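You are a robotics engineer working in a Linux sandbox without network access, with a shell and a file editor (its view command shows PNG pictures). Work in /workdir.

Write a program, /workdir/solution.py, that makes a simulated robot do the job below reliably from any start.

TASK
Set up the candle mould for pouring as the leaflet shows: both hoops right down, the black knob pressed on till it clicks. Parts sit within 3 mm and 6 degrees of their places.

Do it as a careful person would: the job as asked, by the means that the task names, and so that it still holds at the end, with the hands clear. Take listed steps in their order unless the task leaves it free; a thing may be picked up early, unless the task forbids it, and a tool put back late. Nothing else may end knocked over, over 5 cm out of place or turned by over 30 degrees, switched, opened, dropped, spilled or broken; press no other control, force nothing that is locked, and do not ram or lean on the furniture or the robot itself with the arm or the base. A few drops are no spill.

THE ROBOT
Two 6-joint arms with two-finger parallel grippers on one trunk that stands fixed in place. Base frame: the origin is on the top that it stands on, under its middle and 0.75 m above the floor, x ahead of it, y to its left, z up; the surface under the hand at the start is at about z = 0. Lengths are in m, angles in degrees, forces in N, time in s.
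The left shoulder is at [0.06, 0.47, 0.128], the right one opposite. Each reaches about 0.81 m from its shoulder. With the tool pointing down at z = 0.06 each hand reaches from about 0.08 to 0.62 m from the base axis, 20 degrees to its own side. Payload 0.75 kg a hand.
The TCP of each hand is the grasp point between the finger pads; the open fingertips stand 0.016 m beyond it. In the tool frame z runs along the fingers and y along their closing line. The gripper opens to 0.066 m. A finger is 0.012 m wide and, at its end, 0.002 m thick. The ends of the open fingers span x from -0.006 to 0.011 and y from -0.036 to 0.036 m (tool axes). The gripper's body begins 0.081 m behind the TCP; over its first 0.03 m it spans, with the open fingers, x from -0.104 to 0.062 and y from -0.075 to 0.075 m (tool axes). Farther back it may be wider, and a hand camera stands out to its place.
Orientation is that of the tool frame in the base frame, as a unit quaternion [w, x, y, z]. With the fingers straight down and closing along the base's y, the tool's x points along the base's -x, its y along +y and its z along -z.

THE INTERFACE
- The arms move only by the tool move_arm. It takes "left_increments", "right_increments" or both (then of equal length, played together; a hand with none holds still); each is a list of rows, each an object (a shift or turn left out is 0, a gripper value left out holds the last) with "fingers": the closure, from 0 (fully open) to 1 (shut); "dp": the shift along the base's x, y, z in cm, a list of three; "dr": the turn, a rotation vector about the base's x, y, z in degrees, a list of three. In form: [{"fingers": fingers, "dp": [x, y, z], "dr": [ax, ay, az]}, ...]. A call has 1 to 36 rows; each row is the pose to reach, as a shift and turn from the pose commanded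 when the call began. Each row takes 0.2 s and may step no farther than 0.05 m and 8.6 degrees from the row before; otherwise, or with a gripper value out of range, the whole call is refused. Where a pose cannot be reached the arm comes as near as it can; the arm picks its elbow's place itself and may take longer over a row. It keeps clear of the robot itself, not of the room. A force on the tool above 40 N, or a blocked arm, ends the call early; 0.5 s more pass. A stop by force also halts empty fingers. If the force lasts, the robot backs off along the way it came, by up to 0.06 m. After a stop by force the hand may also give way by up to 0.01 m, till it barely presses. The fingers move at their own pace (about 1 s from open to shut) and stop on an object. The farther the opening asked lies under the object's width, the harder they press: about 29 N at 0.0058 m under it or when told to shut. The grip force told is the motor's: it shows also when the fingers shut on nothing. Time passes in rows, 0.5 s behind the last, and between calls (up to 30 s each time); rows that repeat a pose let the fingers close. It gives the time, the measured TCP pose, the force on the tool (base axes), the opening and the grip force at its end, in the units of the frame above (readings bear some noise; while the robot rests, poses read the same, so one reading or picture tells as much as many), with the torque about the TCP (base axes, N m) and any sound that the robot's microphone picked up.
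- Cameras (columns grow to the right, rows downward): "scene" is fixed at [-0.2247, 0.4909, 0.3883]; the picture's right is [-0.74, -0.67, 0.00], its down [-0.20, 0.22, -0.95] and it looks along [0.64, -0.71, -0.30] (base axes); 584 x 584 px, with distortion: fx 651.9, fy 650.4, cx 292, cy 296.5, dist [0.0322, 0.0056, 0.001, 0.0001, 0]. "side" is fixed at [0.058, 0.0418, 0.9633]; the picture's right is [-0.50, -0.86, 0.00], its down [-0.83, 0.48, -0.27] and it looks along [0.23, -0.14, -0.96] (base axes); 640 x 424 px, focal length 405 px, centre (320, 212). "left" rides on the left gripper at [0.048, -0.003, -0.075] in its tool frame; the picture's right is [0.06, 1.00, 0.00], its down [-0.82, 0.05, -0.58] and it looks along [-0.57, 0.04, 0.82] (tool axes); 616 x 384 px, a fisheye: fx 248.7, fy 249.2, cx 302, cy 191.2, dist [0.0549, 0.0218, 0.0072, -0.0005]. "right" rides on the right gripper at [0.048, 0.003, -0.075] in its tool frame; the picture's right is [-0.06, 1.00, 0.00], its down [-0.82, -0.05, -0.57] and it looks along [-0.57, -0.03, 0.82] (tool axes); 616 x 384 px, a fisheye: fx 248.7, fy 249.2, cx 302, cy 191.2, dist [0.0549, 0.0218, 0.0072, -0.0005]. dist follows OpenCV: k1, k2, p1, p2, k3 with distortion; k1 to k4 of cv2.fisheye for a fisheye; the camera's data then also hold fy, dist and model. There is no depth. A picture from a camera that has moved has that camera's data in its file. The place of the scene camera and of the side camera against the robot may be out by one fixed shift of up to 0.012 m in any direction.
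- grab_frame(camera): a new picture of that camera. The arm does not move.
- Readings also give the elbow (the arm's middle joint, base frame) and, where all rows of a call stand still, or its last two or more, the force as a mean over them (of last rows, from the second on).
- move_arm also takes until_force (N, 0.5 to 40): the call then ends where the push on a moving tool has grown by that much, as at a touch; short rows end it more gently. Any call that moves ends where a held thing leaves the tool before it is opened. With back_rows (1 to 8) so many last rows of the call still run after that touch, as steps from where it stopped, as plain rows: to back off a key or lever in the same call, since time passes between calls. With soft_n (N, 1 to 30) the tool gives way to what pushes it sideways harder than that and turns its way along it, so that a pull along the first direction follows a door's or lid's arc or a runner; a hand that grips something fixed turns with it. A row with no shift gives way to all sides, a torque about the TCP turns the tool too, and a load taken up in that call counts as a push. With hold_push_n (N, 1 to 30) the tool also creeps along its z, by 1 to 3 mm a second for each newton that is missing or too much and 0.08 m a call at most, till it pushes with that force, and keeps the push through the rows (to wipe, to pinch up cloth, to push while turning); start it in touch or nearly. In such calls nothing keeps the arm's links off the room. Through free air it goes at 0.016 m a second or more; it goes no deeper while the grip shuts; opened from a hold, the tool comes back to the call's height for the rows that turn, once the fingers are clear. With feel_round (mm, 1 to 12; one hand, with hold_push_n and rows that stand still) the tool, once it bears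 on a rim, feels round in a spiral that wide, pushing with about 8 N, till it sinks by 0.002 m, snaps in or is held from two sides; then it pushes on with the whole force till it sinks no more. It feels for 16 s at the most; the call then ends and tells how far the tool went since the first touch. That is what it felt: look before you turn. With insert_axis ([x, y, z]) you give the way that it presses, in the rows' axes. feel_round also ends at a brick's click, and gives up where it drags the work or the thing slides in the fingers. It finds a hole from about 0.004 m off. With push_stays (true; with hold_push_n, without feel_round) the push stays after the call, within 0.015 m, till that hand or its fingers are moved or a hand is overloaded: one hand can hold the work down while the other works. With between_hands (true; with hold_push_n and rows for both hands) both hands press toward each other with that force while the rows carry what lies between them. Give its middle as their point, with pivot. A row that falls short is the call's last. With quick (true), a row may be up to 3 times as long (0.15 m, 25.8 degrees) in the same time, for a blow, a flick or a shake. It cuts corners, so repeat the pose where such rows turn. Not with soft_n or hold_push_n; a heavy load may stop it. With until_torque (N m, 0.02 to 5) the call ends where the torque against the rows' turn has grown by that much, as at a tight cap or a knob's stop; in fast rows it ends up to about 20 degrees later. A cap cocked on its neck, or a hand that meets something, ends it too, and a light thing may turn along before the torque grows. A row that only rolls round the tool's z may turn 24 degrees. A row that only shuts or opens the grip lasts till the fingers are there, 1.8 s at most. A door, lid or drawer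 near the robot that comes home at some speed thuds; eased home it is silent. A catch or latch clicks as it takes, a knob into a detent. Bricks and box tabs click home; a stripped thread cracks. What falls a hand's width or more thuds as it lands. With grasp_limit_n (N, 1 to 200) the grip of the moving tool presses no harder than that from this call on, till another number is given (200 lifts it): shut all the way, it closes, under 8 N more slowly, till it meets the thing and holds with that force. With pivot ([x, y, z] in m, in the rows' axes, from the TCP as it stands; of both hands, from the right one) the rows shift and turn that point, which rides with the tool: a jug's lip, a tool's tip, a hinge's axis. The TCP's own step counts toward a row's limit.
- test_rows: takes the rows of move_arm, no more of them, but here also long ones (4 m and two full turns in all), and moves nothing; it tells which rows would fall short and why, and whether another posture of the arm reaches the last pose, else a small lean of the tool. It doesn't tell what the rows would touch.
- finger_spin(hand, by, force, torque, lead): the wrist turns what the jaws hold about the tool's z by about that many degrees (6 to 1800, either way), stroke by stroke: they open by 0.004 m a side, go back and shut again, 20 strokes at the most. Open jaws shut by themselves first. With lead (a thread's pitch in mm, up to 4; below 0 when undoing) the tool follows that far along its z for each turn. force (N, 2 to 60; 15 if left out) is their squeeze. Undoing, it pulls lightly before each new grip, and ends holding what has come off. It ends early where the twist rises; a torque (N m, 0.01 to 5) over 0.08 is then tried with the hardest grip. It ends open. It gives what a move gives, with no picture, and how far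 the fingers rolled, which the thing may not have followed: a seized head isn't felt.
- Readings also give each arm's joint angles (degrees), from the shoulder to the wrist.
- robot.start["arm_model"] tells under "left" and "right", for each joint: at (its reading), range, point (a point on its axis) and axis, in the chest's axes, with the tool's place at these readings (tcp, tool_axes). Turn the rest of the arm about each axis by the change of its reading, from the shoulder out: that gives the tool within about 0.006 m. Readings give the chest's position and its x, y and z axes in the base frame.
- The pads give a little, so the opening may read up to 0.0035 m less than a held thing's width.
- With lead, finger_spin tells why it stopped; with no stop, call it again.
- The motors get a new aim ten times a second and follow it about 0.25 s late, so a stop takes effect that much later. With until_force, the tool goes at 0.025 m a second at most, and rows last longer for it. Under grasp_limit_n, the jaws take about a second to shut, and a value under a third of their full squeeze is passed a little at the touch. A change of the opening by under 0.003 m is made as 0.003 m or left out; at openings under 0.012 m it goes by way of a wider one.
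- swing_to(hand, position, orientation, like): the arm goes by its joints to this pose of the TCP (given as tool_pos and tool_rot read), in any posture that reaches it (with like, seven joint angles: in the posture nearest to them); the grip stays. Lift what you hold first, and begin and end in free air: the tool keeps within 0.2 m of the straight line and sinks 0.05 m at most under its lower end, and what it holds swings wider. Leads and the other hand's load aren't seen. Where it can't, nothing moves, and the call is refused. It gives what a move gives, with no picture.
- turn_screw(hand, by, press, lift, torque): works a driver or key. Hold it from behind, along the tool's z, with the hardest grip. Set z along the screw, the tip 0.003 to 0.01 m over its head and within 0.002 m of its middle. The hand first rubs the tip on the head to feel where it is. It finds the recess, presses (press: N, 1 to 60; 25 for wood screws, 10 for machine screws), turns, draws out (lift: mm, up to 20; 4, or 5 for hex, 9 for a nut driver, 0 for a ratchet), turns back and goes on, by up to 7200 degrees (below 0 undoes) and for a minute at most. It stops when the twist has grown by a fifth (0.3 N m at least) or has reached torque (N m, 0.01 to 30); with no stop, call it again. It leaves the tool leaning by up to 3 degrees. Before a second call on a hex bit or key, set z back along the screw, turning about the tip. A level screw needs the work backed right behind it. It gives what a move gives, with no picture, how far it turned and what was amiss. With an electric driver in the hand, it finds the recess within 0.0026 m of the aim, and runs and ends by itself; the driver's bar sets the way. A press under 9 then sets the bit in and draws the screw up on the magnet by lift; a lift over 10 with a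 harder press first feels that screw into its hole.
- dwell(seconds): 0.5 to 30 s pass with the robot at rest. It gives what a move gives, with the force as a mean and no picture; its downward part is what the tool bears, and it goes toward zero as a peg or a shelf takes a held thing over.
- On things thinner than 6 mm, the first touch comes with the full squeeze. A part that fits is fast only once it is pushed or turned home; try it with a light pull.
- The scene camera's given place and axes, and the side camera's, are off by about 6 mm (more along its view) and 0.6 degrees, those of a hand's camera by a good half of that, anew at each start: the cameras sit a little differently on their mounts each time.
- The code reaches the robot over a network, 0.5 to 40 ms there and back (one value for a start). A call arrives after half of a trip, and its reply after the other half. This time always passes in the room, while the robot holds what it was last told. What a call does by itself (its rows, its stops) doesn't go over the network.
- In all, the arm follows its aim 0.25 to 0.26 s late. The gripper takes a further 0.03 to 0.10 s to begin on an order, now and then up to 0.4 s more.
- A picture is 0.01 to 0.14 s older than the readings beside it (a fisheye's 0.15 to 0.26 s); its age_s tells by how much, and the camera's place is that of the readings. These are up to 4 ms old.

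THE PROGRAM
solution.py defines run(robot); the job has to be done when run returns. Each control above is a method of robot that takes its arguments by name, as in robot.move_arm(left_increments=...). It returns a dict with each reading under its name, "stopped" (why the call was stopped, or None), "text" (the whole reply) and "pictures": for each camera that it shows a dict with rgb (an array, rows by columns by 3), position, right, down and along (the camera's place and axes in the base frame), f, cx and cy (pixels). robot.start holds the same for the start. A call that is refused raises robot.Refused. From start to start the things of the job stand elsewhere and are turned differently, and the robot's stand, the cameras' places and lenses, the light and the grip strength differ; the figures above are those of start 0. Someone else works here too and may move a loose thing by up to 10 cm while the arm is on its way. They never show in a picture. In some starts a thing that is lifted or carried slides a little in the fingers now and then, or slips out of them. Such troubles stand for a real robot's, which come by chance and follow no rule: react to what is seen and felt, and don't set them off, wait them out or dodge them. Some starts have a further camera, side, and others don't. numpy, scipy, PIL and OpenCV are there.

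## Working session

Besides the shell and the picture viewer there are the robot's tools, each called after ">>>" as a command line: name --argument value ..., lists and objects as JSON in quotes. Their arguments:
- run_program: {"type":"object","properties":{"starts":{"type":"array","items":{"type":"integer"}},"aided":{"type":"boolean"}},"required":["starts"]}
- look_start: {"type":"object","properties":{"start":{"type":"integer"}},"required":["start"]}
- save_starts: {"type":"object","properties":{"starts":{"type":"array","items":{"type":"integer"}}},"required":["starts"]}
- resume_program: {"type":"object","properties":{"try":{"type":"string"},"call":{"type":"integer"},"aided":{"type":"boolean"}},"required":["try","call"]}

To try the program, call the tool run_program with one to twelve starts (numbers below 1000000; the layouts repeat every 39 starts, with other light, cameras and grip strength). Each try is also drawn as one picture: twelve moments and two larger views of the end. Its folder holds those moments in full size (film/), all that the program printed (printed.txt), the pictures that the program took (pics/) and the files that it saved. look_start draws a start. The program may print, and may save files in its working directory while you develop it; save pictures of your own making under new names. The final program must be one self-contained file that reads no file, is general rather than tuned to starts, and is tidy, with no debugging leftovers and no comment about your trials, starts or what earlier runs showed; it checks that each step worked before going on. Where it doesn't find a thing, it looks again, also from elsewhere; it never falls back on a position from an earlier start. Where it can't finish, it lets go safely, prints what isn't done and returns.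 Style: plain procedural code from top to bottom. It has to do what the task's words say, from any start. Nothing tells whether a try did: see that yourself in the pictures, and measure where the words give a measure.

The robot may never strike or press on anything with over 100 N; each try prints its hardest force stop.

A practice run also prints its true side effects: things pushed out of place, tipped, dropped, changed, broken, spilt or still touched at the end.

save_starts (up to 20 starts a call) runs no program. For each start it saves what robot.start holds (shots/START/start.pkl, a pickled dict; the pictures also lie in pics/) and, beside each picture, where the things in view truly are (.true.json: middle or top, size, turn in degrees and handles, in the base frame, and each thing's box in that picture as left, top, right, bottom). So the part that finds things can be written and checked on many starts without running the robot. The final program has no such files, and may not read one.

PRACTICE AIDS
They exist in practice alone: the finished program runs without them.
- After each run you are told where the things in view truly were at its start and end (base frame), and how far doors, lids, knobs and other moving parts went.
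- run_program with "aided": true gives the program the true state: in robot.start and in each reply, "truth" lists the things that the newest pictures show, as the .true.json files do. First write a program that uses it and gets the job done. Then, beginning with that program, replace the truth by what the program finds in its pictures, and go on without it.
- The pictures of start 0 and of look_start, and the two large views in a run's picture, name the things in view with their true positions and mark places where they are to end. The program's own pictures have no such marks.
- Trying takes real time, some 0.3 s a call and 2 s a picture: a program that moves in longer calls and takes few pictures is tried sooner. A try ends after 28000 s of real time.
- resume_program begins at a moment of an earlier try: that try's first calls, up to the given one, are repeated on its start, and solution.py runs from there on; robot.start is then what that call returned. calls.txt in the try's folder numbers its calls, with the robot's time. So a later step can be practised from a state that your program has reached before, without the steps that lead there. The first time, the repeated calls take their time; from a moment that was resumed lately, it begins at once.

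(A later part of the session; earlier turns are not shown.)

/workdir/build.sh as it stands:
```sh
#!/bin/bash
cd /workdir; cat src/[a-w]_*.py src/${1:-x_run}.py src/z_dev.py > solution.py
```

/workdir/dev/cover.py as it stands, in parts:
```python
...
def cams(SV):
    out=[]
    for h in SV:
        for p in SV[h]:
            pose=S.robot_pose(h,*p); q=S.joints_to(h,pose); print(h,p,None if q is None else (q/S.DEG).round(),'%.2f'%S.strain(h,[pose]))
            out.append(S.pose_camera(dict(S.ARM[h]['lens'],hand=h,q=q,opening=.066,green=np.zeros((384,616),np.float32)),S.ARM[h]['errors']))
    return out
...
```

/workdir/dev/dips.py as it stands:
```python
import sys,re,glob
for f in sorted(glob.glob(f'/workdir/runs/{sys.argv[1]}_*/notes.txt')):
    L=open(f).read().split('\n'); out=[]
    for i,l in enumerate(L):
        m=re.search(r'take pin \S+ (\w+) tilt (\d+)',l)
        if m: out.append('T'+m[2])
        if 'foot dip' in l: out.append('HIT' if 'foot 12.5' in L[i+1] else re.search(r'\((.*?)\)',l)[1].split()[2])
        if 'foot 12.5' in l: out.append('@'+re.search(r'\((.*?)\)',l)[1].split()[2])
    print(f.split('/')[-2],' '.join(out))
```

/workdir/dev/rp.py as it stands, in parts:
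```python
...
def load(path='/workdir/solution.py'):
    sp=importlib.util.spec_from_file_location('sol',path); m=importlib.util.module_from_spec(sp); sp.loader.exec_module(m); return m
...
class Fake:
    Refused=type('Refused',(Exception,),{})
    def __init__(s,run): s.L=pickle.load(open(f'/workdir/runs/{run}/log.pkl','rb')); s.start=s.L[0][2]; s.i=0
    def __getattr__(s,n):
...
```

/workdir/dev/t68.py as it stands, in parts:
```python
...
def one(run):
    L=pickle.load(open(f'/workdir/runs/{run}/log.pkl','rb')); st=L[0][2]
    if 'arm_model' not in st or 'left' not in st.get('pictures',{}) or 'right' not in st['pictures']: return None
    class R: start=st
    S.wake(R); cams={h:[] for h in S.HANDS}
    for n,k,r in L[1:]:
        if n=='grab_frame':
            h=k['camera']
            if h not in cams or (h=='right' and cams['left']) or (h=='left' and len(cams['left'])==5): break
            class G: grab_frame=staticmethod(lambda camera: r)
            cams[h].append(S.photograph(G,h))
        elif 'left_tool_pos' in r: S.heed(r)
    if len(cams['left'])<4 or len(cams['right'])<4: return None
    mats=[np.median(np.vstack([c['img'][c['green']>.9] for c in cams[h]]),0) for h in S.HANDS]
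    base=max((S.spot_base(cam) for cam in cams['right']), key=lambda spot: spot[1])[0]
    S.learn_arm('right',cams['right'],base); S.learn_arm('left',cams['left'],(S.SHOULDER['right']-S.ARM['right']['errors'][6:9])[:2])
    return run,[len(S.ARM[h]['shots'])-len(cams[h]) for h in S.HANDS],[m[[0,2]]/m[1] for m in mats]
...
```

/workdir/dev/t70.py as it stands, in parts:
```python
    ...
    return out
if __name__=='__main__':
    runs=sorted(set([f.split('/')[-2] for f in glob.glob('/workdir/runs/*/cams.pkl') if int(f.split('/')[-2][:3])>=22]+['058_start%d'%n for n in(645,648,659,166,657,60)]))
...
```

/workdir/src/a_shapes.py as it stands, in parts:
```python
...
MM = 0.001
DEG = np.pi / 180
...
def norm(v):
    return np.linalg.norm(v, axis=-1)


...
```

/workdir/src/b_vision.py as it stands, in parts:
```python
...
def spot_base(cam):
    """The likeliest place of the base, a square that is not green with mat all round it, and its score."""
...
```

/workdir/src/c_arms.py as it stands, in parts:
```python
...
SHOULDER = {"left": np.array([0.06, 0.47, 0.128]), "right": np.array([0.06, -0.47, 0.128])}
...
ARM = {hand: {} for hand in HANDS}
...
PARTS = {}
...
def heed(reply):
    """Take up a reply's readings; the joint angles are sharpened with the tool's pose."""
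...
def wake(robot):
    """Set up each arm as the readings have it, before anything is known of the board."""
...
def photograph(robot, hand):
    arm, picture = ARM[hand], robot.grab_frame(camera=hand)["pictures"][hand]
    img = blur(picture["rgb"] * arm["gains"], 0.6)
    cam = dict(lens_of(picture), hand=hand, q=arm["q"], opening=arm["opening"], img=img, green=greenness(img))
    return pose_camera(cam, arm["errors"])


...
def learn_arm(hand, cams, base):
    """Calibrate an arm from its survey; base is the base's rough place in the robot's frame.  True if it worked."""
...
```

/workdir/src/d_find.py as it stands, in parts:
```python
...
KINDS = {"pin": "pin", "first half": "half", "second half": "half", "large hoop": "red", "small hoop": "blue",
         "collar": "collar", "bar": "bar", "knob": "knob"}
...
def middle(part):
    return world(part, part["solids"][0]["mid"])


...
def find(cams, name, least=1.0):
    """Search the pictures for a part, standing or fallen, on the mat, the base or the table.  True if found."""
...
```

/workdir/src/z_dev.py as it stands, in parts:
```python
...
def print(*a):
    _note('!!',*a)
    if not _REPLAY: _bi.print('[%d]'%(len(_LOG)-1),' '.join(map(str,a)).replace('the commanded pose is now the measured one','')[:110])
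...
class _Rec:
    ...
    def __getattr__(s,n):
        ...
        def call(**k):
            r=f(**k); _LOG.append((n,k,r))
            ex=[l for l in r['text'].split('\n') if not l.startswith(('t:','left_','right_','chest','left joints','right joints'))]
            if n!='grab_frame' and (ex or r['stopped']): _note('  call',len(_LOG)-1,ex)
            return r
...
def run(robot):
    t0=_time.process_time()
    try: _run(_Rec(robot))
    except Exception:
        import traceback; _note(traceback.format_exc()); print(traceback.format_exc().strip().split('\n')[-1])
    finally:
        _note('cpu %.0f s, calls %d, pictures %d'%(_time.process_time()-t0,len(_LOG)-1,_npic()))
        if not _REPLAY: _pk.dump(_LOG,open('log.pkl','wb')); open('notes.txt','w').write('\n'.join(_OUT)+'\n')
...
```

>>> run_program --starts '[650,208,60,182,659,648]'

```text
start 650: the program ran to its end; ended at 130 s after 52 calls; force stops 0; side effects: none; picture: runs/059_start650/film.png
truly, at the start (base frame, m): wick pin middle [0.516, 0.001, 0.087], turned -110.0 degrees; mould half middle [0.276, -0.022, 0.059], turned 122.0 degrees; mould half middle [0.271, 0.037, 0.059], turned -154.0 degrees; large hoop middle [0.225, -0.25, 0.017], turned 162.0 degrees; small hoop middle [0.235, -0.34, 0.017], turned 88.0 degrees; pouring collar middle [0.463, -0.26, 0.023], turned 66.0 degrees; centring bar middle [0.458, -0.358, 0.016], turned -40.0 degrees; wick knob middle [0.444, 0.189, 0.02], turned 149.0 degrees; tea towel middle [0.422, 0.5, 0.003], its own corners [[0.536, 0.667, 0.001], [0.531, 0.665, 0.003], [0.532, 0.658, 0.004], [0.532, 0.654, 0.006]], 26% lying open; mould base middle [0.365, -0.115, 0.022], turned -90.0 degrees; mould kit board middle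 [0.385, -0.115, 0.011], turned -90.0 degrees; mould leaflet middle [0.668, -0.148, 0.133], turned -90.0 degrees
truly, at the end (base frame, m): wick pin middle [0.365, -0.115, 0.093], turned -115.0 degrees; mould half middle [0.276, -0.022, 0.059], turned 122.0 degrees; mould half middle [0.271, 0.037, 0.059], turned -154.0 degrees; large hoop middle [0.225, -0.25, 0.017], turned 162.0 degrees; small hoop middle [0.235, -0.34, 0.017], turned 88.0 degrees; pouring collar middle [0.463, -0.26, 0.023], turned 66.0 degrees; centring bar middle [0.458, -0.358, 0.016], turned -40.0 degrees; wick knob middle [0.444, 0.189, 0.02], turned 149.0 degrees; tea towel middle [0.422, 0.5, 0.003], its own corners [[0.536, 0.667, 0.001], [0.531, 0.665, 0.003], [0.532, 0.658, 0.004], [0.532, 0.654, 0.006]], 26% lying open
[52] The mould is set up.

start 208: the program ran to its end; ended at 148 s after 54 calls; force stops 0; side effects: none; picture: runs/059_start208/film.png
truly, at the start (base frame, m): wick pin middle [0.469, 0.062, 0.087], turned -19.0 degrees; mould half middle [0.233, -0.15, 0.059], turned 95.0 degrees; mould half middle [0.227, -0.083, 0.059], turned 172.0 degrees; large hoop middle [0.265, -0.219, 0.017], turned -70.0 degrees; small hoop middle [0.243, -0.337, 0.017], turned 145.0 degrees; pouring collar middle [0.477, -0.087, 0.023], turned 91.0 degrees; centring bar middle [0.416, -0.433, 0.016], turned 93.0 degrees; wick knob middle [0.371, 0.206, 0.02], turned 87.0 degrees; tea towel middle [0.421, 0.5, 0.003], its own corners [[0.536, 0.667, 0.001], [0.531, 0.665, 0.003], [0.532, 0.659, 0.004], [0.532, 0.654, 0.006]], 26% lying open; mould base middle [0.365, -0.115, 0.022], turned -90.0 degrees
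truly, at the end (base frame, m): wick pin middle [0.365, -0.114, 0.093], turned -25.0 degrees; mould half middle [0.233, -0.15, 0.059], turned 95.0 degrees; mould half middle [0.227, -0.083, 0.059], turned 172.0 degrees; large hoop middle [0.265, -0.219, 0.017], turned -70.0 degrees; small hoop middle [0.243, -0.337, 0.017], turned 145.0 degrees; pouring collar middle [0.477, -0.087, 0.023], turned 91.0 degrees; centring bar middle [0.416, -0.433, 0.016], turned 93.0 degrees; wick knob middle [0.371, 0.206, 0.02], turned 87.0 degrees; tea towel middle [0.421, 0.5, 0.003], its own corners [[0.536, 0.667, 0.001], [0.531, 0.665, 0.003], [0.532, 0.659, 0.004], [0.532, 0.654, 0.006]], 26% lying open
[54] The mould is set up.

start 60: the program ran to its end; ended at 131 s after 50 calls; force stops 0; side effects: none; picture: runs/059_start60/film.png
truly, at the start (base frame, m): wick pin middle [0.487, 0.025, 0.087], turned -35.0 degrees; mould half middle [0.224, -0.123, 0.059], turned -169.0 degrees; mould half middle [0.33, 0.165, 0.059], turned -107.0 degrees; large hoop middle [0.229, -0.237, 0.017], turned 154.0 degrees; small hoop middle [0.26, -0.363, 0.017], turned 131.0 degrees; pouring collar middle [0.468, -0.178, 0.023], turned 101.0 degrees; centring bar middle [0.466, -0.374, 0.016], turned -145.0 degrees; wick knob middle [0.453, 0.186, 0.02], turned -25.0 degrees; mould base middle [0.365, -0.115, 0.022], turned -90.0 degrees; mould kit board middle [0.385, -0.115, 0.011], turned -90.0 degrees; mould leaflet middle [0.67, -0.115, 0.133], turned -90.0 degrees
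truly, at the end (base frame, m): wick pin middle [0.365, -0.115, 0.093], turned -34.0 degrees; mould half middle [0.224, -0.123, 0.059], turned -169.0 degrees; mould half middle [0.33, 0.165, 0.059], turned -107.0 degrees; large hoop middle [0.229, -0.237, 0.017], turned 154.0 degrees; small hoop middle [0.26, -0.363, 0.017], turned 131.0 degrees; pouring collar middle [0.468, -0.178, 0.023], turned 101.0 degrees; centring bar middle [0.466, -0.374, 0.016], turned -145.0 degrees; wick knob middle [0.453, 0.186, 0.02], turned -25.0 degrees; tea towel middle [0.421, 0.5, 0.003], its own corners [[0.536, 0.667, 0.001], [0.531, 0.665, 0.003], [0.532, 0.659, 0.004], [0.532, 0.654, 0.006]], 26% lying open
[50] The mould is set up.

start 182: the program ran to its end; ended at 144 s after 53 calls; force stops 0; side effects: none; picture: runs/059_start182/film.png
truly, at the start (base frame, m): wick pin middle [0.516, 0.001, 0.087], turned -110.0 degrees; mould half middle [0.276, -0.022, 0.059], turned 122.0 degrees; mould half middle [0.271, 0.037, 0.059], turned -154.0 degrees; large hoop middle [0.225, -0.25, 0.017], turned 162.0 degrees; small hoop middle [0.235, -0.34, 0.017], turned 88.0 degrees; pouring collar middle [0.463, -0.26, 0.023], turned 66.0 degrees; centring bar middle [0.458, -0.358, 0.016], turned -40.0 degrees; wick knob middle [0.444, 0.189, 0.02], turned 150.0 degrees; tea towel middle [0.421, 0.5, 0.003], its own corners [[0.536, 0.667, 0.001], [0.531, 0.665, 0.003], [0.532, 0.659, 0.004], [0.532, 0.654, 0.006]], 26% lying open; mould base middle [0.365, -0.115, 0.022], turned -90.0 degrees; mould kit board middle [0.385, -0.115, 0.011], turned -90.0 degrees; mould leaflet middle [0.668, -0.148, 0.133], turned -90.0 degrees
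truly, at the end (base frame, m): wick pin middle [0.365, -0.115, 0.093], turned -98.0 degrees; mould half middle [0.276, -0.022, 0.059], turned 122.0 degrees; mould half middle [0.271, 0.037, 0.059], turned -154.0 degrees; large hoop middle [0.225, -0.25, 0.017], turned 162.0 degrees; small hoop middle [0.235, -0.34, 0.017], turned 88.0 degrees; pouring collar middle [0.463, -0.26, 0.023], turned 66.0 degrees; centring bar middle [0.458, -0.358, 0.016], turned -40.0 degrees; wick knob middle [0.444, 0.189, 0.02], turned 150.0 degrees; tea towel middle [0.421, 0.5, 0.003], its own corners [[0.536, 0.667, 0.001], [0.531, 0.665, 0.003], [0.532, 0.659, 0.004], [0.532, 0.654, 0.006]], 26% lying open
[53] The mould is set up.

start 659: the program ran to its end; ended at 117 s after 48 calls; force stops 0; side effects: none; picture: runs/059_start659/film.png
truly, at the start (base frame, m): wick pin middle [0.485, -0.016, 0.087], turned 8.0 degrees; mould half middle [0.328, 0.061, 0.059], turned -93.0 degrees; mould half middle [0.256, -0.072, 0.059], turned 92.0 degrees; large hoop middle [0.307, -0.303, 0.017], turned -112.0 degrees; small hoop middle [0.302, -0.424, 0.017], turned -27.0 degrees; pouring collar middle [0.484, -0.106, 0.023], turned 50.0 degrees; centring bar middle [0.467, -0.392, 0.016], turned -125.0 degrees; wick knob middle [0.387, 0.122, 0.02], turned -81.0 degrees; tea towel middle [0.422, 0.5, 0.003], its own corners [[0.536, 0.667, 0.001], [0.531, 0.665, 0.003], [0.532, 0.658, 0.004], [0.532, 0.654, 0.006]], 26% lying open; mould base middle [0.365, -0.115, 0.022], turned -90.0 degrees; mould kit board middle [0.385, -0.115, 0.011], turned -90.0 degrees
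truly, at the end (base frame, m): wick pin middle [0.365, -0.115, 0.093], turned 6.0 degrees; mould half middle [0.328, 0.061, 0.059], turned -93.0 degrees; mould half middle [0.256, -0.072, 0.059], turned 92.0 degrees; large hoop middle [0.307, -0.303, 0.017], turned -112.0 degrees; small hoop middle [0.302, -0.424, 0.017], turned -27.0 degrees; pouring collar middle [0.484, -0.106, 0.023], turned 50.0 degrees; centring bar middle [0.467, -0.392, 0.016], turned -125.0 degrees; wick knob middle [0.387, 0.122, 0.02], turned -81.0 degrees; tea towel middle [0.422, 0.5, 0.003], its own corners [[0.536, 0.667, 0.001], [0.531, 0.665, 0.003], [0.532, 0.658, 0.004], [0.532, 0.654, 0.006]], 26% lying open
[48] The mould is set up.

start 648: the program ran to its end; ended at 172 s after 67 calls; force stops 0; side effects: none; picture: runs/059_start648/film.png
truly, at the start (base frame, m): wick pin middle [0.433, 0.088, 0.087], turned 95.0 degrees; mould half middle [0.272, -0.063, 0.059], turned -3.0 degrees; mould half middle [0.281, 0.12, 0.059], turned -177.0 degrees; large hoop middle [0.238, -0.16, 0.017], turned 8.0 degrees; small hoop middle [0.259, -0.346, 0.017], turned 59.0 degrees; pouring collar middle [0.517, 0.045, 0.023], turned -9.0 degrees; centring bar middle [0.445, -0.432, 0.016], turned 135.0 degrees; wick knob middle [0.437, 0.156, 0.02], turned -86.0 degrees; mould base middle [0.365, -0.115, 0.022], turned -90.0 degrees; mould kit board middle [0.385, -0.115, 0.011], turned -90.0 degrees; mould leaflet middle [0.67, -0.115, 0.133], turned -90.0 degrees; thumb nut middle [0.515, -0.345, 0.667], turned -90.0 degrees; thumb nut middle [0.515, -0.4, 0.667], turned -90.0 degrees
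truly, at the end (base frame, m): wick pin middle [0.365, -0.115, 0.093], turned 87.0 degrees; mould half middle [0.272, -0.063, 0.059], turned -3.0 degrees; mould half middle [0.281, 0.12, 0.059], turned -177.0 degrees; large hoop middle [0.238, -0.16, 0.017], turned 8.0 degrees; small hoop middle [0.259, -0.346, 0.017], turned 59.0 degrees; pouring collar middle [0.517, 0.045, 0.023], turned -9.0 degrees; centring bar middle [0.445, -0.432, 0.016], turned 135.0 degrees; wick knob middle [0.437, 0.156, 0.02], turned -86.0 degrees; tea towel middle [0.422, 0.5, 0.003], its own corners [[0.536, 0.667, 0.001], [0.531, 0.665, 0.003], [0.532, 0.658, 0.004], [0.532, 0.654, 0.006]], 26% lying open
[67] The mould is set up.
```

```bash
cd /workdir; python3 dev/dips.py 059
```

```text
059_start182 T30 27.1 HIT @16.8
059_start208 T30 HIT @17.2
059_start60 T30 HIT @15.8
059_start648 T30 25.8 23.9 HIT @16.0
059_start650 T30 HIT @16.0
059_start659 T30 HIT @17.0
```

```bash
cd /workdir; rm src/y_pin.py; ./build.sh; cd dev; cat > t71.py <<'EOF'
"""stress: bearings and finding under worse cameras"""
from rp import *
from multiprocessing import Pool
S=load(); S._HOOK[:]=[]; MM,DEG=S.MM,S.DEG
P=dict(none=lambda a,g:a, dark=lambda a,g:a*.55, bright=lambda a,g:a*1.45, blur=lambda a,g:cv2.GaussianBlur(a,(0,0),.9), noise=lambda a,g:a+g.normal(0,5,a.shape),
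       warm=lambda a,g:a*[1.2,1,.8], cold=lambda a,g:a*[.82,1,1.22], green=lambda a,g:a*[.87,1,.87])
def one(job):
    run,how=job; L=pickle.load(open(f'/workdir/runs/{run}/log.pkl','rb')); g=np.random.default_rng(0)
    f=lambda r: dict(r,pictures={h:dict(p,rgb=np.clip(P[how](p['rgb'].astype(np.float32),g),0,255).astype(np.uint8)) for h,p in r['pictures'].items()})
    class R: start=f(L[0][2])
    S.wake(R); cams={h:[] for h in S.HANDS}
    for n,k,r in L[1:]:
        if n=='grab_frame':
            h=k['camera']
            if (h=='right' and cams['left']) or (h=='left' and len(cams['left'])==5): break
            class G: grab_frame=staticmethod(lambda camera: f(r))
            cams[h].append(S.photograph(G,h))
        elif 'left_tool_pos' in r: S.heed(r)
    base=max((S.spot_base(cam) for cam in cams['right']), key=lambda spot: spot[1])[0]
    ok=S.learn_arm('right',cams['right'],base) and S.learn_arm('left',cams['left'],(S.SHOULDER['right']-S.ARM['right']['errors'][6:9])[:2])
    if ok:
        for name in reversed(S.KINDS): S.find(cams['right']+cams['left'],name)
    return run,how,ok and sum(len(S.ARM[h]['shots']) for h in S.HANDS),{n:S.middle(p) for n,p in S.PARTS.items()}
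if __name__=='__main__':
    runs=['057_start657','057_start660','056_start632','057_start656','056_start649']
    with Pool(2) as p: R=p.map(one,[(r,h) for r in runs for h in P],1)
    for run in runs:
        ref=[r for r in R if r[0]==run and r[1]=='none'][0][3]; print(run,len(ref),end=': ')
        for r in R:
            if r[0]==run: print(r[1],r[2],[n for n in ref if min([S.norm(ref[n]-p) for m,p in r[3].items() if S.KINDS[m]==S.KINDS[n]],default=1)>.003] or '',end='| ')
        print()
EOF
export OMP_NUM_THREADS=1 OPENBLAS_NUM_THREADS=1; time timeout 575 python3 t71.py 2>&1 | tail -12
```

```text
057_start657 8: none 11 | dark 11 | bright 11 | blur 11 | noise 11 | warm 11 | cold 11 | green 11 | 
057_start660 8: none 11 | dark 11 | bright 11 | blur 11 ['small hoop']| noise 11 | warm 11 | cold 11 | green 11 | 
056_start632 8: none 11 | dark 11 | bright 11 ['collar']| blur 11 | noise 11 | warm 11 | cold 11 | green 11 | 
057_start656 8: none 11 | dark 11 | bright 11 ['pin']| blur 11 ['pin']| noise 11 ['pin']| warm 11 | cold 11 | green 11 | 
056_start649 8: none 11 | dark 11 | bright 11 | blur 11 | noise 11 | warm 11 | cold 11 | green 11 | 
real	8m24.831s
user	16m16.759s
sys	0m5.835s
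```

```bash
cd /workdir; ls; cat final.sh; cat build.sh; ls src; wc -l src/*
```

```text
__pycache__
build.sh
dev
final.sh
mkresume.sh
pics
runs
shots
solution.py
src
src_016
src_018
src_019
src_020
src_022
src_025
src_028
src_032
src_042
src_053
start0
#!/bin/bash
cd /workdir; python3 - <<'PY'
import glob,re
parts=[open(f).read().strip('\n') for f in sorted(glob.glob('src/[a-w]_*.py'))+['src/x_run.py']]
s='\n\n\n'.join(parts)+'\n'
s=re.sub(r'^ +trace\(.*\)\n','',s,flags=re.M)
open('solution.py','w').write(s)
PY
#!/bin/bash
cd /workdir; cat src/[a-w]_*.py src/${1:-x_run}.py src/z_dev.py > solution.py
a_shapes.py
b_vision.py
c_arms.py
d_find.py
e_plan.py
f_do.py
x_run.py
x_survey.py
z_dev.py
  262 src/a_shapes.py
  288 src/b_vision.py
  391 src/c_arms.py
  228 src/d_find.py
  363 src/e_plan.py
  470 src/f_do.py
   41 src/x_run.py
    4 src/x_survey.py
   53 src/z_dev.py
 2100 total
```

```bash
cd /workdir; cp -r src src_059; ./final.sh; python3 dev/unused.py; awk 'length>120' solution.py; grep -n "trace(" solution.py; python3 -c "import ast;ast.parse(open('solution.py').read())"; cp solution.py src_059/final_059.py; wc -l solution.py; sed -n 1,560p solution.py
```

```text
unused globals {'run'}
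lattice UNDEFINED {'axes'}
obstacles UNDEFINED {'without'}
736:    doubt = np.sqrt(np.trace(cov[:3, :3])) / DEG
2024 solution.py
"""Assemble the candle mould: pin, two halves, both hoops, collar, bar and knob.

All places are in the board's frame: the origin is on the table under the middle of the
mould base, x points away from the robot, y to its left and z up.  Shapes are given in mm,
everything else in metres and radians.
"""
import cv2
import numpy as np
from scipy.linalg import block_diag
from scipy.spatial import ConvexHull, cKDTree
from scipy.spatial.transform import Rotation

MM = 0.001
DEG = np.pi / 180
UP = np.array([0.0, 0.0, 1.0])


# ---------------------------------------------------------------- geometry

def rx(a):
    return np.array([[1, 0, 0], [0, np.cos(a), -np.sin(a)], [0, np.sin(a), np.cos(a)]])


def ry(a):
    return np.array([[np.cos(a), 0, np.sin(a)], [0, 1, 0], [-np.sin(a), 0, np.cos(a)]])


def rz(a):
    return np.array([[np.cos(a), -np.sin(a), 0], [np.sin(a), np.cos(a), 0], [0, 0, 1]])


def turn(vector):
    return Rotation.from_rotvec(vector).as_matrix()


def rotvec(R):
    return Rotation.from_matrix(R).as_rotvec()


def norm(v):
    return np.linalg.norm(v, axis=-1)


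def wrap(angle):
    return (angle + np.pi) % (2 * np.pi) - np.pi


def hull(points, tone, lines=()):
    """A convex solid; lines are those of its edges that show in a picture."""
    points = np.array(points, float) * MM
    mid = points.mean(0)
    return dict(planes=np.unique(ConvexHull(points).equations.round(9), axis=0), tone=tone,
                lines=list(np.array(lines, float) * MM), mid=mid, size=norm(points - mid).max())


def box(x0, x1, y0, y1, z0, z1, tone, lines=None):
    corners = [(x, y, z) for x in (x0, x1) for y in (y0, y1) for z in (z0, z1)]
    if lines is None:
        lines = [(corners[i], corners[i | b]) for i in range(8) for b in (1, 2, 4) if not i & b]
    return hull(corners, tone, lines)


def lathe(profile, tone, at=(0, 0), half=False):
    """A solid of revolution from (radius, height) pairs; a half one lies on the side of +x."""
    P = np.array(profile, float) * MM
    low, high = P[:, 1].min(), P[:, 1].max()
    at = np.r_[at, 0] * MM
    lines = [np.array([(0, s * a[0], a[1]), (0, s * b[0], b[1])])
             for s in (-1, 1) for a, b in zip(P, np.roll(P, -1, 0)) if half]
    return dict(profile=P, lines=lines, tone=tone, at=at, half=half,
                mid=at + UP * (low + high) / 2, size=np.hypot(P[:, 0].max(), (high - low) / 2))


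def body(solids, p=(0, 0, 0), R=np.eye(3)):
    return dict(solids=solids, p=np.array(p, float), R=np.array(R, float))


def world(b, X):
    return np.asarray(X) @ b["R"].T + b["p"]


def local(b, X):
    return (np.asarray(X) - b["p"]) @ b["R"]


def carried(frame, b):
    """The body b, given in the frame's axes, in the board's."""
    return dict(b, p=world(frame, b["p"]), R=frame["R"] @ b["R"])


def relative(frame, b):
    """The body b, given in the board's axes, in the frame's."""
    return dict(b, p=local(frame, b["p"]), R=frame["R"].T @ b["R"])


def turned(b, R, pivot, shift=0):
    return dict(b, R=R @ b["R"], p=pivot + R @ (b["p"] - pivot) + shift)


def lathe_hits(s, o, d):
    o = o - s["at"]
    P, Q = s["profile"], np.roll(s["profile"], -1, 0)
    dx, dy, dz = d[:, 0:1], d[:, 1:2], d[:, 2:3] + 1e-12
    flat = P[:, 1] == Q[:, 1]
    t = (P[flat, 1] - o[2]) / dz
    r = np.hypot(o[0] + t * dx, o[1] + t * dy)
    hits = [np.where((r - P[flat, 0]) * (r - Q[flat, 0]) <= 0, t, np.inf)]
    walls = ~flat & (P[:, 0] + Q[:, 0] > 0)
    A, B = P[walls], Q[walls]
    slope = (B[:, 0] - A[:, 0]) / (B[:, 1] - A[:, 1])
    r0 = A[:, 0] + slope * (o[2] - A[:, 1])
    a = dx * dx + dy * dy - (slope * dz) ** 2 + 1e-15
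    b = o[0] * dx + o[1] * dy - r0 * slope * dz
    disc = b * b - a * (o[0] ** 2 + o[1] ** 2 - r0 * r0)
    for sign in (-1, 1):
        t = (-b + sign * np.sqrt(np.maximum(disc, 0))) / a
        z = o[2] + t * dz
        hits.append(np.where((disc >= 0) & ((z - A[:, 1]) * (z - B[:, 1]) <= 0), t, np.inf))
    t = np.hstack(hits)
    t[t <= 0] = np.inf
    if s["half"]:
        t[o[0] + np.minimum(t, 99) * dx < 0] = np.inf
        cut = -o[0] / (dx + 1e-12)
        r, z = np.abs(o[1] + cut * dy), o[2] + cut * dz
        crossed = ((A[:, 1] > z) != (B[:, 1] > z)) & (r < A[:, 0] + slope * (z - A[:, 1]))
        inside = crossed.sum(1, keepdims=True) % 2 == 1
        t = np.hstack([t, np.where(inside & (cut > 0), cut, np.inf)])
    return t.min(1)


def hull_hits(s, o, d):
    n, c = s["planes"][:, :3], s["planes"][:, 3]
    facing = d @ n.T
    t = -(n @ o + c) / np.where(facing == 0, 1e-12, facing)
    enter = np.where(facing < 0, t, 0).max(1)
    leave = np.where(facing >= 0, t, np.inf).min(1)
    return np.where(enter <= leave, enter, np.inf)


def cast(bodies, eye, rays):
    """How far each ray from the eye goes, and the tone of what it meets."""
    depth = np.full(len(rays), np.inf)
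    tone = np.full(len(rays), "", dtype="U8")
    for b in bodies:
        o, d = local(b, eye), rays @ b["R"]
        for s in b["solids"]:
            v = s["mid"] - o
            along = d @ v
            near = np.flatnonzero((v @ v - along ** 2 <= (1.01 * s["size"]) ** 2) & (along > -s["size"]))
            if len(near):
                t = (hull_hits if "planes" in s else lathe_hits)(s, o, d[near])
                first = t < depth[near]
                depth[near[first]], tone[near[first]] = t[first], s["tone"]
    return depth, tone


def outline(b, eye, step):
    """Points and tangents along a body's edges and silhouettes, a viewing angle of step apart."""
    o = local(b, eye)
    points, tangents = [], []
    for s in b["solids"]:
        lines = list(s["lines"])
        gap = step * max(norm(s["mid"] - o), 0.05)
        if "profile" in s:
            e = o - s["at"]
            for (r, z), (r1, z1) in zip(s["profile"], np.roll(s["profile"], -1, 0)):
                if r > 0:
                    n = max(8, int(2 * np.pi * r / gap))
                    a = (np.arange(n) + 0.5) * 2 * np.pi / n
                    a = a[np.cos(a) > 0] if s["half"] else a
                    points.append(np.c_[r * np.cos(a), r * np.sin(a), 0 * a + z] + s["at"])
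                    tangents.append(np.c_[-np.sin(a), np.cos(a), 0 * a])
                if z1 > z and r + r1 > 0:
                    c = (r + (r1 - r) / (z1 - z) * (e[2] - z)) / (norm(e[:2]) + 1e-9)
                    for side in (-1, 1) if abs(c) < 1 else ():
                        a = np.arctan2(e[1], e[0]) + side * np.arccos(c)
                        u = np.array([np.cos(a), np.sin(a)])
                        if u[0] > 0 or not s["half"]:
                            lines.append(np.array([np.r_[r * u, z], np.r_[r1 * u, z1]]) + s["at"])
        for A, B in lines:
            length = norm(B - A)
            n = int(length / gap + 0.5)
            if n:
                points.append(A + np.outer((np.arange(n) + 0.5) / n, B - A))
                tangents.append(np.tile((B - A) / length, (n, 1)))
    return np.vstack(points), np.vstack(tangents)


def surface_points(b):
    """Points over a body's outside, some millimetres apart."""
    points = []
    for s in b["solids"]:
        if "profile" in s:
            for A, B in zip(s["profile"], np.roll(s["profile"], -1, 0)):
                for r, z in np.linspace(A, B, int(norm(B - A) / (7 * MM)) + 1, endpoint=False):
                    a = np.linspace(-1, 1, int(r / (1.2 * MM)) + 3) * (np.pi / 2 if s["half"] else np.pi)
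                    points.append(np.c_[r * np.cos(a), r * np.sin(a), 0 * a + z] + s["at"])
        elif s["tone"] != "green":
            points += [np.linspace(A, B, int(norm(B - A) / (7 * MM)) + 2) for A, B in s["lines"]]
    return world(b, np.vstack(points))


# ---------------------------------------------------------------- the kit's shapes

MAT, BASE_TOP = 9 * MM, 25 * MM
MAT_X, MAT_Y = (-148.5, 189), (-379, 379)
STANDS = [(70, 130, 24, 24, 21), (50, -225, 9, 12, 16)]
PEGS = [(-40, 138, 8.8, 18.8), (-40, 223, 8.8, 18.8), (70, 230, 2.3, 15), (50, -225, 2.8, 22)]


def loop(corners, z):
    return [((*a, z), (*b, z)) for a, b in zip(corners, corners[1:] + corners[:1])]


def board_solids():
    rim = [(MAT_X[i], MAT_Y[j]) for i, j in ((0, 0), (1, 0), (1, 1), (0, 1))]
    solids = [box(*MAT_X, *MAT_Y, 8.5, 8.8, "green", loop(rim, 9.4))]
    for sx, sy in ((1, 1), (1, -1), (-1, 1), (-1, -1)):
        bracket = [(sx * x, sy * y) for x, y in ((61, 61), (33, 61), (33, 53), (53, 53), (53, 33), (61, 33))]
        lines = loop(bracket, 9.4) + loop(bracket, 15) + [((*c, 9.4), (*c, 15)) for c in bracket]
        solids.append(box(sx * 33, sx * 61, sy * 53, sy * 61, 9.4, 15, "wood", lines))
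        solids.append(box(sx * 53, sx * 61, sy * 33, sy * 61, 9.4, 15, "wood", []))
    solids += [box(x - w, x + w, y - d, y + d, 9.4, top, "wood") for x, y, w, d, top in STANDS]
    solids += [lathe([(0, 9.4), (r, 9.4), (r, top), (0, top)], "wood", (x, y)) for x, y, r, top in PEGS]
    return solids


BOARD = board_solids()
BASE = [box(-52, 52, -52, 52, 9.4, 25, "black"),
        lathe([(23.8, 25), (31, 25), (31, 35), (25, 35), (23.8, 33)], "black"),
        lathe([(0, 25), (4.1, 25), (0, 25.01)], "hole")]
SHAPES = {
    "pin": [lathe([(0, 0), (3.55, 0), (3.55, 10), (17.5, 10), (17.5, 14), (15.7, 16), (3, 16),
                   (3, 154.5), (1.5, 156), (0, 156)], "steel")],
    "half": [lathe([(18, 0), (23, 0), (23, 60), (21, 62), (21, 100), (18, 100)], "steel", half=True)],
    "red": [lathe([(24.8, 0), (28.4, 0), (28.4, 16), (24.8, 16), (23.4, 14.2), (23.4, 1.8)], "red")],
    "blue": [lathe([(22.9, 0), (26.5, 0), (26.5, 16), (22.9, 16), (21.5, 14.2), (21.5, 1.8)], "blue")],
    "collar": [lathe([(23, 0), (26, 0), (26, 12), (29, 28), (25.3, 28), (18, 12.5), (18, 12),
                      (21.5, 12), (21.5, 1.5)], "white")],
    "bar": [lathe([(4.5, 0), (8, 0), (8, 14), (4.5, 14), (3.4, 12.5), (3.4, 1.5)], "brass"),
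            box(7.4, 33, -6, 6, 0, 6, "brass"), box(-33, -7.4, -6, 6, 0, 6, "brass")],
    "knob": [lathe([(0, 0), (9.9, 0), (9.9, 18), (7, 21), (0, 21)], "black")],
}

FINGER_COLOUR, MAT_COLOUR = np.array([1.045, 1, 0.965]), np.array([0.92, 1.12, 0.96])

# One finger in the tool's axes, with y counted outward from its tip.
FINGER_EDGES = np.array([[(11.0, -0.2, 15.15), (-0.9, -0.2, 15.4)], [(-0.9, -0.2, 15.4), (-26.9, 7.0, -56.9)],
                         [(20.45, 26.7, -42.4), (10.0, 2.8, 11.05)], [(23.25, 8.65, -42.2), (24.5, 17.5, -42.9)],
                         [(13.55, 6.7, -46.8), (18.7, 7.35, -52.3)], [(14.6, 7.7, -55.9), (-2.4, 7.2, -56.1)],
                         [(1.1, 2.2, -5.8), (-18.3, 7.5, -59.4)]])
FINGER_HULLS = [np.array([(11.3, -0.4, 15.6), (-1, -0.4, 15.6), (11.3, 2, 15.6), (-1, 2, 15.6), (20, 4.5, -42),
                          (21, 27, -42.4), (-27.2, 6.7, -57), (-27.2, 27, -57)]),
                np.array([(x, y, z) for x, z in ((20, -38), (25.5, -43), (27.5, -52), (22, -66), (22, -90),
                                                 (-27, -90), (-27, -58), (0, -40)) for y in (6, 30)])]
FINGERS = {side: [hull(points * [1, side, 1], "finger") for points in FINGER_HULLS] for side in (-1, 1)}


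def finger_bodies(tool, opening):
    return [body(FINGERS[side], world(tool, [0, side * opening / 2, 0]), tool["R"]) for side in (-1, 1)]


# ---------------------------------------------------------------- pictures

def project(cam, X):
    Y = local(cam, X)
    r = np.hypot(Y[..., 0], Y[..., 1]) + 1e-12
    t = np.arctan2(r, Y[..., 2])
    t2, k = np.minimum(t, 1.5) ** 2, cam["dist"]
    scale = t * (1 + t2 * (k[0] + t2 * (k[1] + t2 * (k[2] + t2 * k[3])))) / r
    return Y[..., :2] * scale[..., None] * cam["focal"] + cam["centre"]


def rays_of(cam, uv):
    xy = (uv - cam["centre"]) / cam["focal"]
    d, k = norm(xy) + 1e-12, cam["dist"]
    t = d
    for _ in range(12):
        t2 = t * t
        t = 0.5 * t + 0.5 * d / (1 + t2 * (k[0] + t2 * (k[1] + t2 * (k[2] + t2 * k[3]))))
    return np.concatenate([xy * (np.sin(t) / d)[..., None], np.cos(t)[..., None]], -1) @ cam["R"].T


def in_view(cam, uv):
    return ((uv > 4) & (uv < cam["size"] - 5)).all(-1) & (norm(uv - cam["centre"]) < 295)


def sample(image, uv):
    flat = uv.reshape(-1, 2).astype(np.float32)
    grid = np.vstack([flat, np.zeros((1024 - len(flat) % 1024, 2), np.float32)]).reshape(-1, 1024, 2)
    out = cv2.remap(image, grid, None, cv2.INTER_LINEAR, borderMode=cv2.BORDER_REPLICATE)
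    return out.reshape((-1,) + image.shape[2:])[:len(flat)].reshape(uv.shape[:-1] + image.shape[2:])


def blur(image, sigma):
    return cv2.GaussianBlur(image.astype(np.float32), (0, 0), sigma)


def greenness(img):
    """1 on the mat and 0 elsewhere."""
    r, g, b = img.transpose(2, 0, 1)
    excess = np.minimum(g - r, 1.5 * (g - b)) / (g + 15)
    usual = np.median(excess[excess > 0.1]) if (excess > 0.1).sum() > 500 else 0.2
    return np.clip((excess / usual - 0.2) / 0.6, 0, 1).astype(np.float32)


def own_fingers(cam):
    return [carried(cam, finger) for finger in cam["fingers"]]


def select(edges, keep):
    return {key: value[keep] for key, value in edges.items()}


def face_down(b):
    """Whether a body is a half that lies on its cut faces.  Then its flanks mirror the ground and don't show."""
    return b.get("kind") == "half" and b["R"][2, 0] > 0.8


def seen_edges(cam, b, others, spacing=3.0):
    """The points of a body's edges that this camera sees, with the tones expected on both sides."""
    X, T = outline(b, cam["p"], spacing / cam["focal"][0])
    scene = [b] + others + own_fingers(cam)
    sight = world(b, X) - cam["p"]
    flank = face_down(b) & ((X[:, 0] < 8 * MM) | (np.abs(T[:, 2]) > 0.5))
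    keep = np.flatnonzero(in_view(cam, project(cam, world(b, X))) & ~flank)
    distance = norm(sight[keep])
    keep = keep[cast(scene, cam["p"], sight[keep] / distance[:, None])[0] > distance - 0.3 * MM]
    X, T = X[keep], T[keep]
    uv = project(cam, world(b, X))
    along = project(cam, world(b, X + 1e-5 * T)) - uv
    across = along[:, ::-1] * [-1, 1] / (norm(along)[:, None] + 1e-12)
    tone = cast(scene, cam["p"], rays_of(cam, np.vstack([uv - across, uv + across])))[1].reshape(2, -1).T
    to_green = (tone[:, 1] == "green").astype(float) - (tone[:, 0] == "green")
    return select(dict(X=X, uv=uv, across=across, tone=tone, to_green=to_green), (tone != "finger").all(1))


def colour_steps(cam, edges, reach):
    """The three strongest colour steps across each edge point: their offsets (px) and strengths."""
    s = np.arange(-reach - 1, reach + 1.01, 0.5)
    n = edges["across"]
    line = edges["uv"][:, None] + s[None, :, None] * n[:, None]
    profile = np.mean([sample(cam["img"], line + k * n[:, None, ::-1] * [1, -1]) for k in (-1, 0, 1)], 0)
    step = norm(profile[:, 2:] - profile[:, :-2])
    a, b, c = step[:, :-2], step[:, 1:-1], step[:, 2:]
    peak = np.where((b >= a) & (b > c), b, 0)
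    i, k = np.arange(len(n))[:, None], np.argsort(-peak, axis=1)[:, :3]
    offset = s[2:-2][k] + 0.25 * (a - c)[i, k] / np.minimum((a - 2 * b + c)[i, k], -1e-6)
    return np.where(peak[i, k] > 0, offset, 99), peak[i, k] / (3 + 0.04 * profile.mean((1, 2))[:, None])


def green_steps(cam, edges, reach):
    """As colour_steps, but only steps onto the mat count, and only the expected way round."""
    s = np.arange(-reach - 2, reach + 2.01)
    profile = sample(cam["green"], edges["uv"][:, None] + s[None, :, None] * edges["across"][:, None])
    step = (profile[:, 2:] - profile[:, :-2]) * edges["to_green"][:, None]
    a, b, c = step[:, :-2], step[:, 1:-1], step[:, 2:]
    peak = np.where((b >= a) & (b > c) & (b > 0.2), b, 0)
    k = np.argsort(-peak, axis=1)[:, :3]
    strength = np.take_along_axis(peak, k, 1)
    return np.where(strength > 0, s[2:-2][k], 99), 4 * strength


def match(moved, offset, strength, scale):
    """Pair each edge point with its likeliest step: the distance left and a weight."""
    left = moved[:, None] - offset
    weight = np.minimum(strength / 2, 1) ** 2 / (1 + (left / scale) ** 2) ** 2
    i, k = np.arange(len(left)), weight.argmax(1)
    return left[i, k], weight[i, k]


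WIDE = [(green_steps, 40, 16)] * 2
COARSE = [(green_steps, 20, 8), (green_steps, 12, 4), (green_steps, 6, 2)]
NEAR = [(colour_steps, 8, 3)]
FINE = [(colour_steps, 4, 1.5), (colour_steps, 3, 0.8), (colour_steps, 2, 0.8)]


def spread(turns, shifts, turn_axes=np.eye(3), shift_axes=np.eye(3)):
    """A pose's covariance from its spread about (degrees) and along (mm) three axes."""
    axes = block_diag(turn_axes, shift_axes)
    return axes @ np.diag(np.r_[np.ones(3) * turns * DEG, np.ones(3) * shifts * MM] ** 2) @ axes.T


def refine(cams, b, others, cov, stages, pivot=np.zeros(3), prior=None):
    """Fit a body's pose to the edges in the pictures; cov is the prior's, about the body's point pivot."""
    b, prior, info = dict(b), prior or b, np.linalg.inv(cov)
    for finder, reach, scale in stages:
        found = []
        for cam in cams:
            edges = seen_edges(cam, b, others)
            if finder is green_steps:
                edges = select(edges, edges["to_green"] != 0)
            if len(edges["uv"]):
                found.append((cam, edges, *finder(cam, edges, reach)))
        for _ in range(4):
            centre = world(b, pivot)
            H, weights = info.copy(), np.zeros(0)
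            g = info @ np.r_[rotvec(b["R"] @ prior["R"].T), centre - world(prior, pivot)]
            for cam, edges, offset, strength in found:
                W = world(b, edges["X"])
                uv = project(cam, W)
                D = np.stack([((project(cam, W + 1e-5 * a) - uv) * edges["across"]).sum(1) for a in np.eye(3)], 1)
                J = 1e5 * np.c_[np.cross(W - centre, D), D] / max(scale, 1)
                left, weight = match(((uv - edges["uv"]) * edges["across"]).sum(1), offset, strength, scale)
                H += J.T @ (J * weight[:, None])
                g += J.T @ (weight * left) / max(scale, 1)
                weights = np.r_[weights, weight]
            step = -np.linalg.solve(H, g)
            b["R"] = turn(step[:3]) @ b["R"]
            b["p"] = centre + step[3:] - b["R"] @ pivot
    return dict(b, cov=np.linalg.inv(H), support=weights.sum(), fit=weights.sum() / (len(weights) + 5))


def rated(cam, b, others):
    """A body with its match to a picture rated anew, so that edge points which crowd into one spot count once."""
    edges = seen_edges(cam, b, others)
    if not len(edges["uv"]):
        return dict(b, support=0, fit=0)
    weight = match(np.zeros(len(edges["uv"])), *colour_steps(cam, edges, 2), 0.8)[1]
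    _, spot, crowd = np.unique(edges["uv"] // 3, axis=0, return_inverse=True, return_counts=True)
    support = weight @ (1 / crowd[spot.ravel()])
    return dict(b, support=support, fit=support / (len(crowd) + 5))


def grain(cam):
    """At each pixel, the direction of the colour step (as a doubled angle), of length 1 where it is clear."""
    if "grain" not in cam:
        img = blur(cam["img"], 0.7)
        gy, gx = np.gradient(img, axis=(0, 1))
        field = np.dstack([(gx * gx - gy * gy).sum(2), 2 * (gx * gy).sum(2)])
        field /= (norm(field) + (2 + 0.02 * img.mean(2)) ** 2)[..., None]
        cam["grain"] = blur(field, 0.6)
    return cam["grain"]


def lattice(*axes):
    return np.stack(np.meshgrid(*axes, indexing="ij"), -1).reshape(-1, len(axes))


def span(reach, step):
    return np.arange(-int(reach / step), int(reach / step) + 1) * step


def best_shift(cams, b, others, pivot, turns, shifts):
    """The body, turned about a point and shifted in that one of these ways which lays it best on the edges."""
    score = np.zeros((len(turns), len(shifts)))
    for cam in cams:
        edges = seen_edges(cam, b, others, 5.0)
        nx, ny = edges["across"].T
        for i, R in enumerate(turn(turns)):
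            uv = project(cam, (world(b, edges["X"]) - pivot) @ R.T + pivot + shifts[:, None])
            score[i] += (sample(grain(cam), uv) * np.c_[nx * nx - ny * ny, 2 * nx * ny]).sum((1, 2))
    i, k = np.unravel_index(score.argmax(), score.shape)
    return turned(b, turn(turns[i]), pivot, shifts[k])


def finger_points(opening, count):
    """Points on both fingers' edges, and the edges' directions; the far ones show only when well open."""
    edges = FINGER_EDGES[:count] * MM
    X = np.vstack([A + np.outer(np.linspace(0.08, 0.92, int(norm(B - A) / (1.2 * MM))), B - A) for A, B in edges])
    T = np.vstack([np.tile(B - A, (int(norm(B - A) / (1.2 * MM)), 1)) for A, B in edges])
    X = X + [0, opening / 2, 0]
    return np.vstack([X, X * [1, -1, 1]]), np.vstack([T, T * [1, -1, 1]])


def fit_mount(cams, mount):
    """Where the camera truly sits on its hand, from the open fingers' edges: its offset and covariance."""
    def pixels(X, x):
        return project(dict(cams[0], R=turn(x[:3]) @ mount["R"], p=mount["p"] + x[3:]), X)

    def edges_at(count, x):
        X, T = finger_points(np.mean([cam["opening"] for cam in cams]), count)
        along = pixels(X + 1e-4 * T, x) - pixels(X, x)
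        return dict(X=X, uv=pixels(X, x), across=along[:, ::-1] * [-1, 1] / norm(along)[:, None])

    dark = blur(np.mean([np.log(cam["img"].max(2) + 10) for cam in cams], 0), 2.0)
    edges = edges_at(3, np.zeros(6))
    outward = edges["across"] * np.repeat([3, -3], len(edges["X"]) // 2)[:, None]
    steps = np.arange(-10, 10.1, 1.25) * MM
    shifts = np.stack(np.meshgrid(steps, steps, steps), -1).reshape(-1, 1, 3)
    uv = pixels(edges["X"] - shifts, np.zeros(6))
    contrast = np.clip(sample(dark, uv + outward) - sample(dark, uv - outward), -0.6, 0.6)
    x = np.r_[0, 0, 0, shifts[(contrast * in_view(cams[0], uv)).sum(1).argmax(), 0]]
    info = np.linalg.inv(spread(0.3, 4))
    for reach, scale in [(6, 2.5)] * 3 + [(4, 1.3)] * 3 + [(3, 0.8)] * 3:
        edges = edges_at(len(FINGER_EDGES), x)
        J = 1e6 * np.array([((pixels(edges["X"], x + 1e-6 * a) - edges["uv"]) * edges["across"]).sum(1)
                            for a in np.eye(6)]).T
        H, g = info.copy(), info @ x
        for cam in cams:
            left, weight = match(np.zeros(len(J)), *colour_steps(cam, edges, reach), scale)
            weight = weight * in_view(cam, edges["uv"]) / len(cams)
            H += J.T @ (J * weight[:, None])
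            g += J.T @ (weight * left)
        x = x - np.linalg.solve(H, g)
    return x, np.linalg.inv(H)


def best_turn(cam, b, pivot):
    """The body, turned about a point by up to 8 degrees so that its outline best matches the mat's."""
    edges = seen_edges(cam, b, [], 5.0)
    edges = select(edges, edges["to_green"] != 0)
    W = world(b, edges["X"])
    moves = np.stack([1e4 * (project(cam, W + 1e-4 * np.cross(a, W - pivot)) - edges["uv"]) for a in np.eye(3)])
    angles = np.arange(-8, 8.1, 0.8) * DEG
    turns = np.stack(np.meshgrid(angles, angles, angles), -1).reshape(-1, 3)
    uv = edges["uv"] + np.tensordot(turns, moves, 1)
    green, side = blur(cam["green"], 2.0), 3 * edges["across"] * edges["to_green"][:, None]
    return turned(b, turn(turns[(sample(green, uv + side) - sample(green, uv - side)).sum(1).argmax()]), pivot)


def plan_view(cam, image, grid, z):
    """The image as it falls on a level plane, and where that plane is in sight."""
    uv = project(cam, np.dstack([grid, np.full(grid.shape[:2], z)]))
    return sample(image, uv), in_view(cam, uv) & (sample(free_of_fingers(cam), uv) > 0.99)


def free_of_fingers(cam):
    if "free" not in cam:
        width, height = cam["size"]
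        uv = np.stack(np.meshgrid(np.arange(0.0, width, 4), np.arange(0.0, height, 4)), -1) + 1.5
        free = np.isinf(cast(own_fingers(cam), cam["p"], rays_of(cam, uv).reshape(-1, 3))[0])
        free = cv2.erode(free.reshape(uv.shape[:2]).astype(np.float32), np.ones((3, 3)))
        cam["free"] = cv2.resize(free, (width, height))
    return cam["free"]


def white_balance(cam, rgb):
    """The gains that give the grey fingers their usual colour, and so take out the camera's cast."""
    fingers = cv2.erode(np.uint8(free_of_fingers(cam) < 0.01), np.ones((21, 21))) > 0
    colour = np.median(blur(rgb, 1.5)[fingers], axis=0)
    return FINGER_COLOUR * colour[1] / colour


def ground_grid(centre, half_x, half_y, step):
    xs, ys = np.arange(-half_x, half_x, step), np.arange(-half_y, half_y, step)
    return np.stack(np.meshgrid(centre[0] + xs, centre[1] + ys, indexing="ij"), -1)


def spot_base(cam):
    """The likeliest place of the base, a square that is not green with mat all round it, and its score."""
    grid = ground_grid(cam["p"], 0.35, 0.4, 4 * MM)
    green, seen = plan_view(cam, cam["green"], grid, 18 * MM)
    value = ((2 * green - 1) * seen).astype(np.float32)
    inner, gap, outer = (cv2.boxFilter(value, -1, (n, n), normalize=False) for n in (25, 31, 41))
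    score = (outer - gap) / (41 ** 2 - 31 ** 2) - inner / 25 ** 2
    best = np.unravel_index(score.argmax(), score.shape)
    return grid[best], score[best]


# ---------------------------------------------------------------- the arms

HANDS = ("left", "right")
SHOULDER = {"left": np.array([0.06, 0.47, 0.128]), "right": np.array([0.06, -0.47, 0.128])}
JOINT_SIGN = {"left": np.array([-1, 1, 1, -1, 1, -1]), "right": np.ones(6)}
UPPER_ARM, FOREARM, WRIST_TO_TCP = np.array([0.05955, 0, 0.3]), 0.3, 0.1997
WRIST_TO_TOOL = np.array([[0, 0, 1.0], [0, 1, 0], [-1, 0, 0]])
LOWEST, HIGHEST = np.array([-120, -95, 18, -165, 8, -168]) * DEG, np.array([120, 66, 172, 165, 122, 168]) * DEG
FULL_OPENING = 0.066
TRUNK_GAP = 0.08
```

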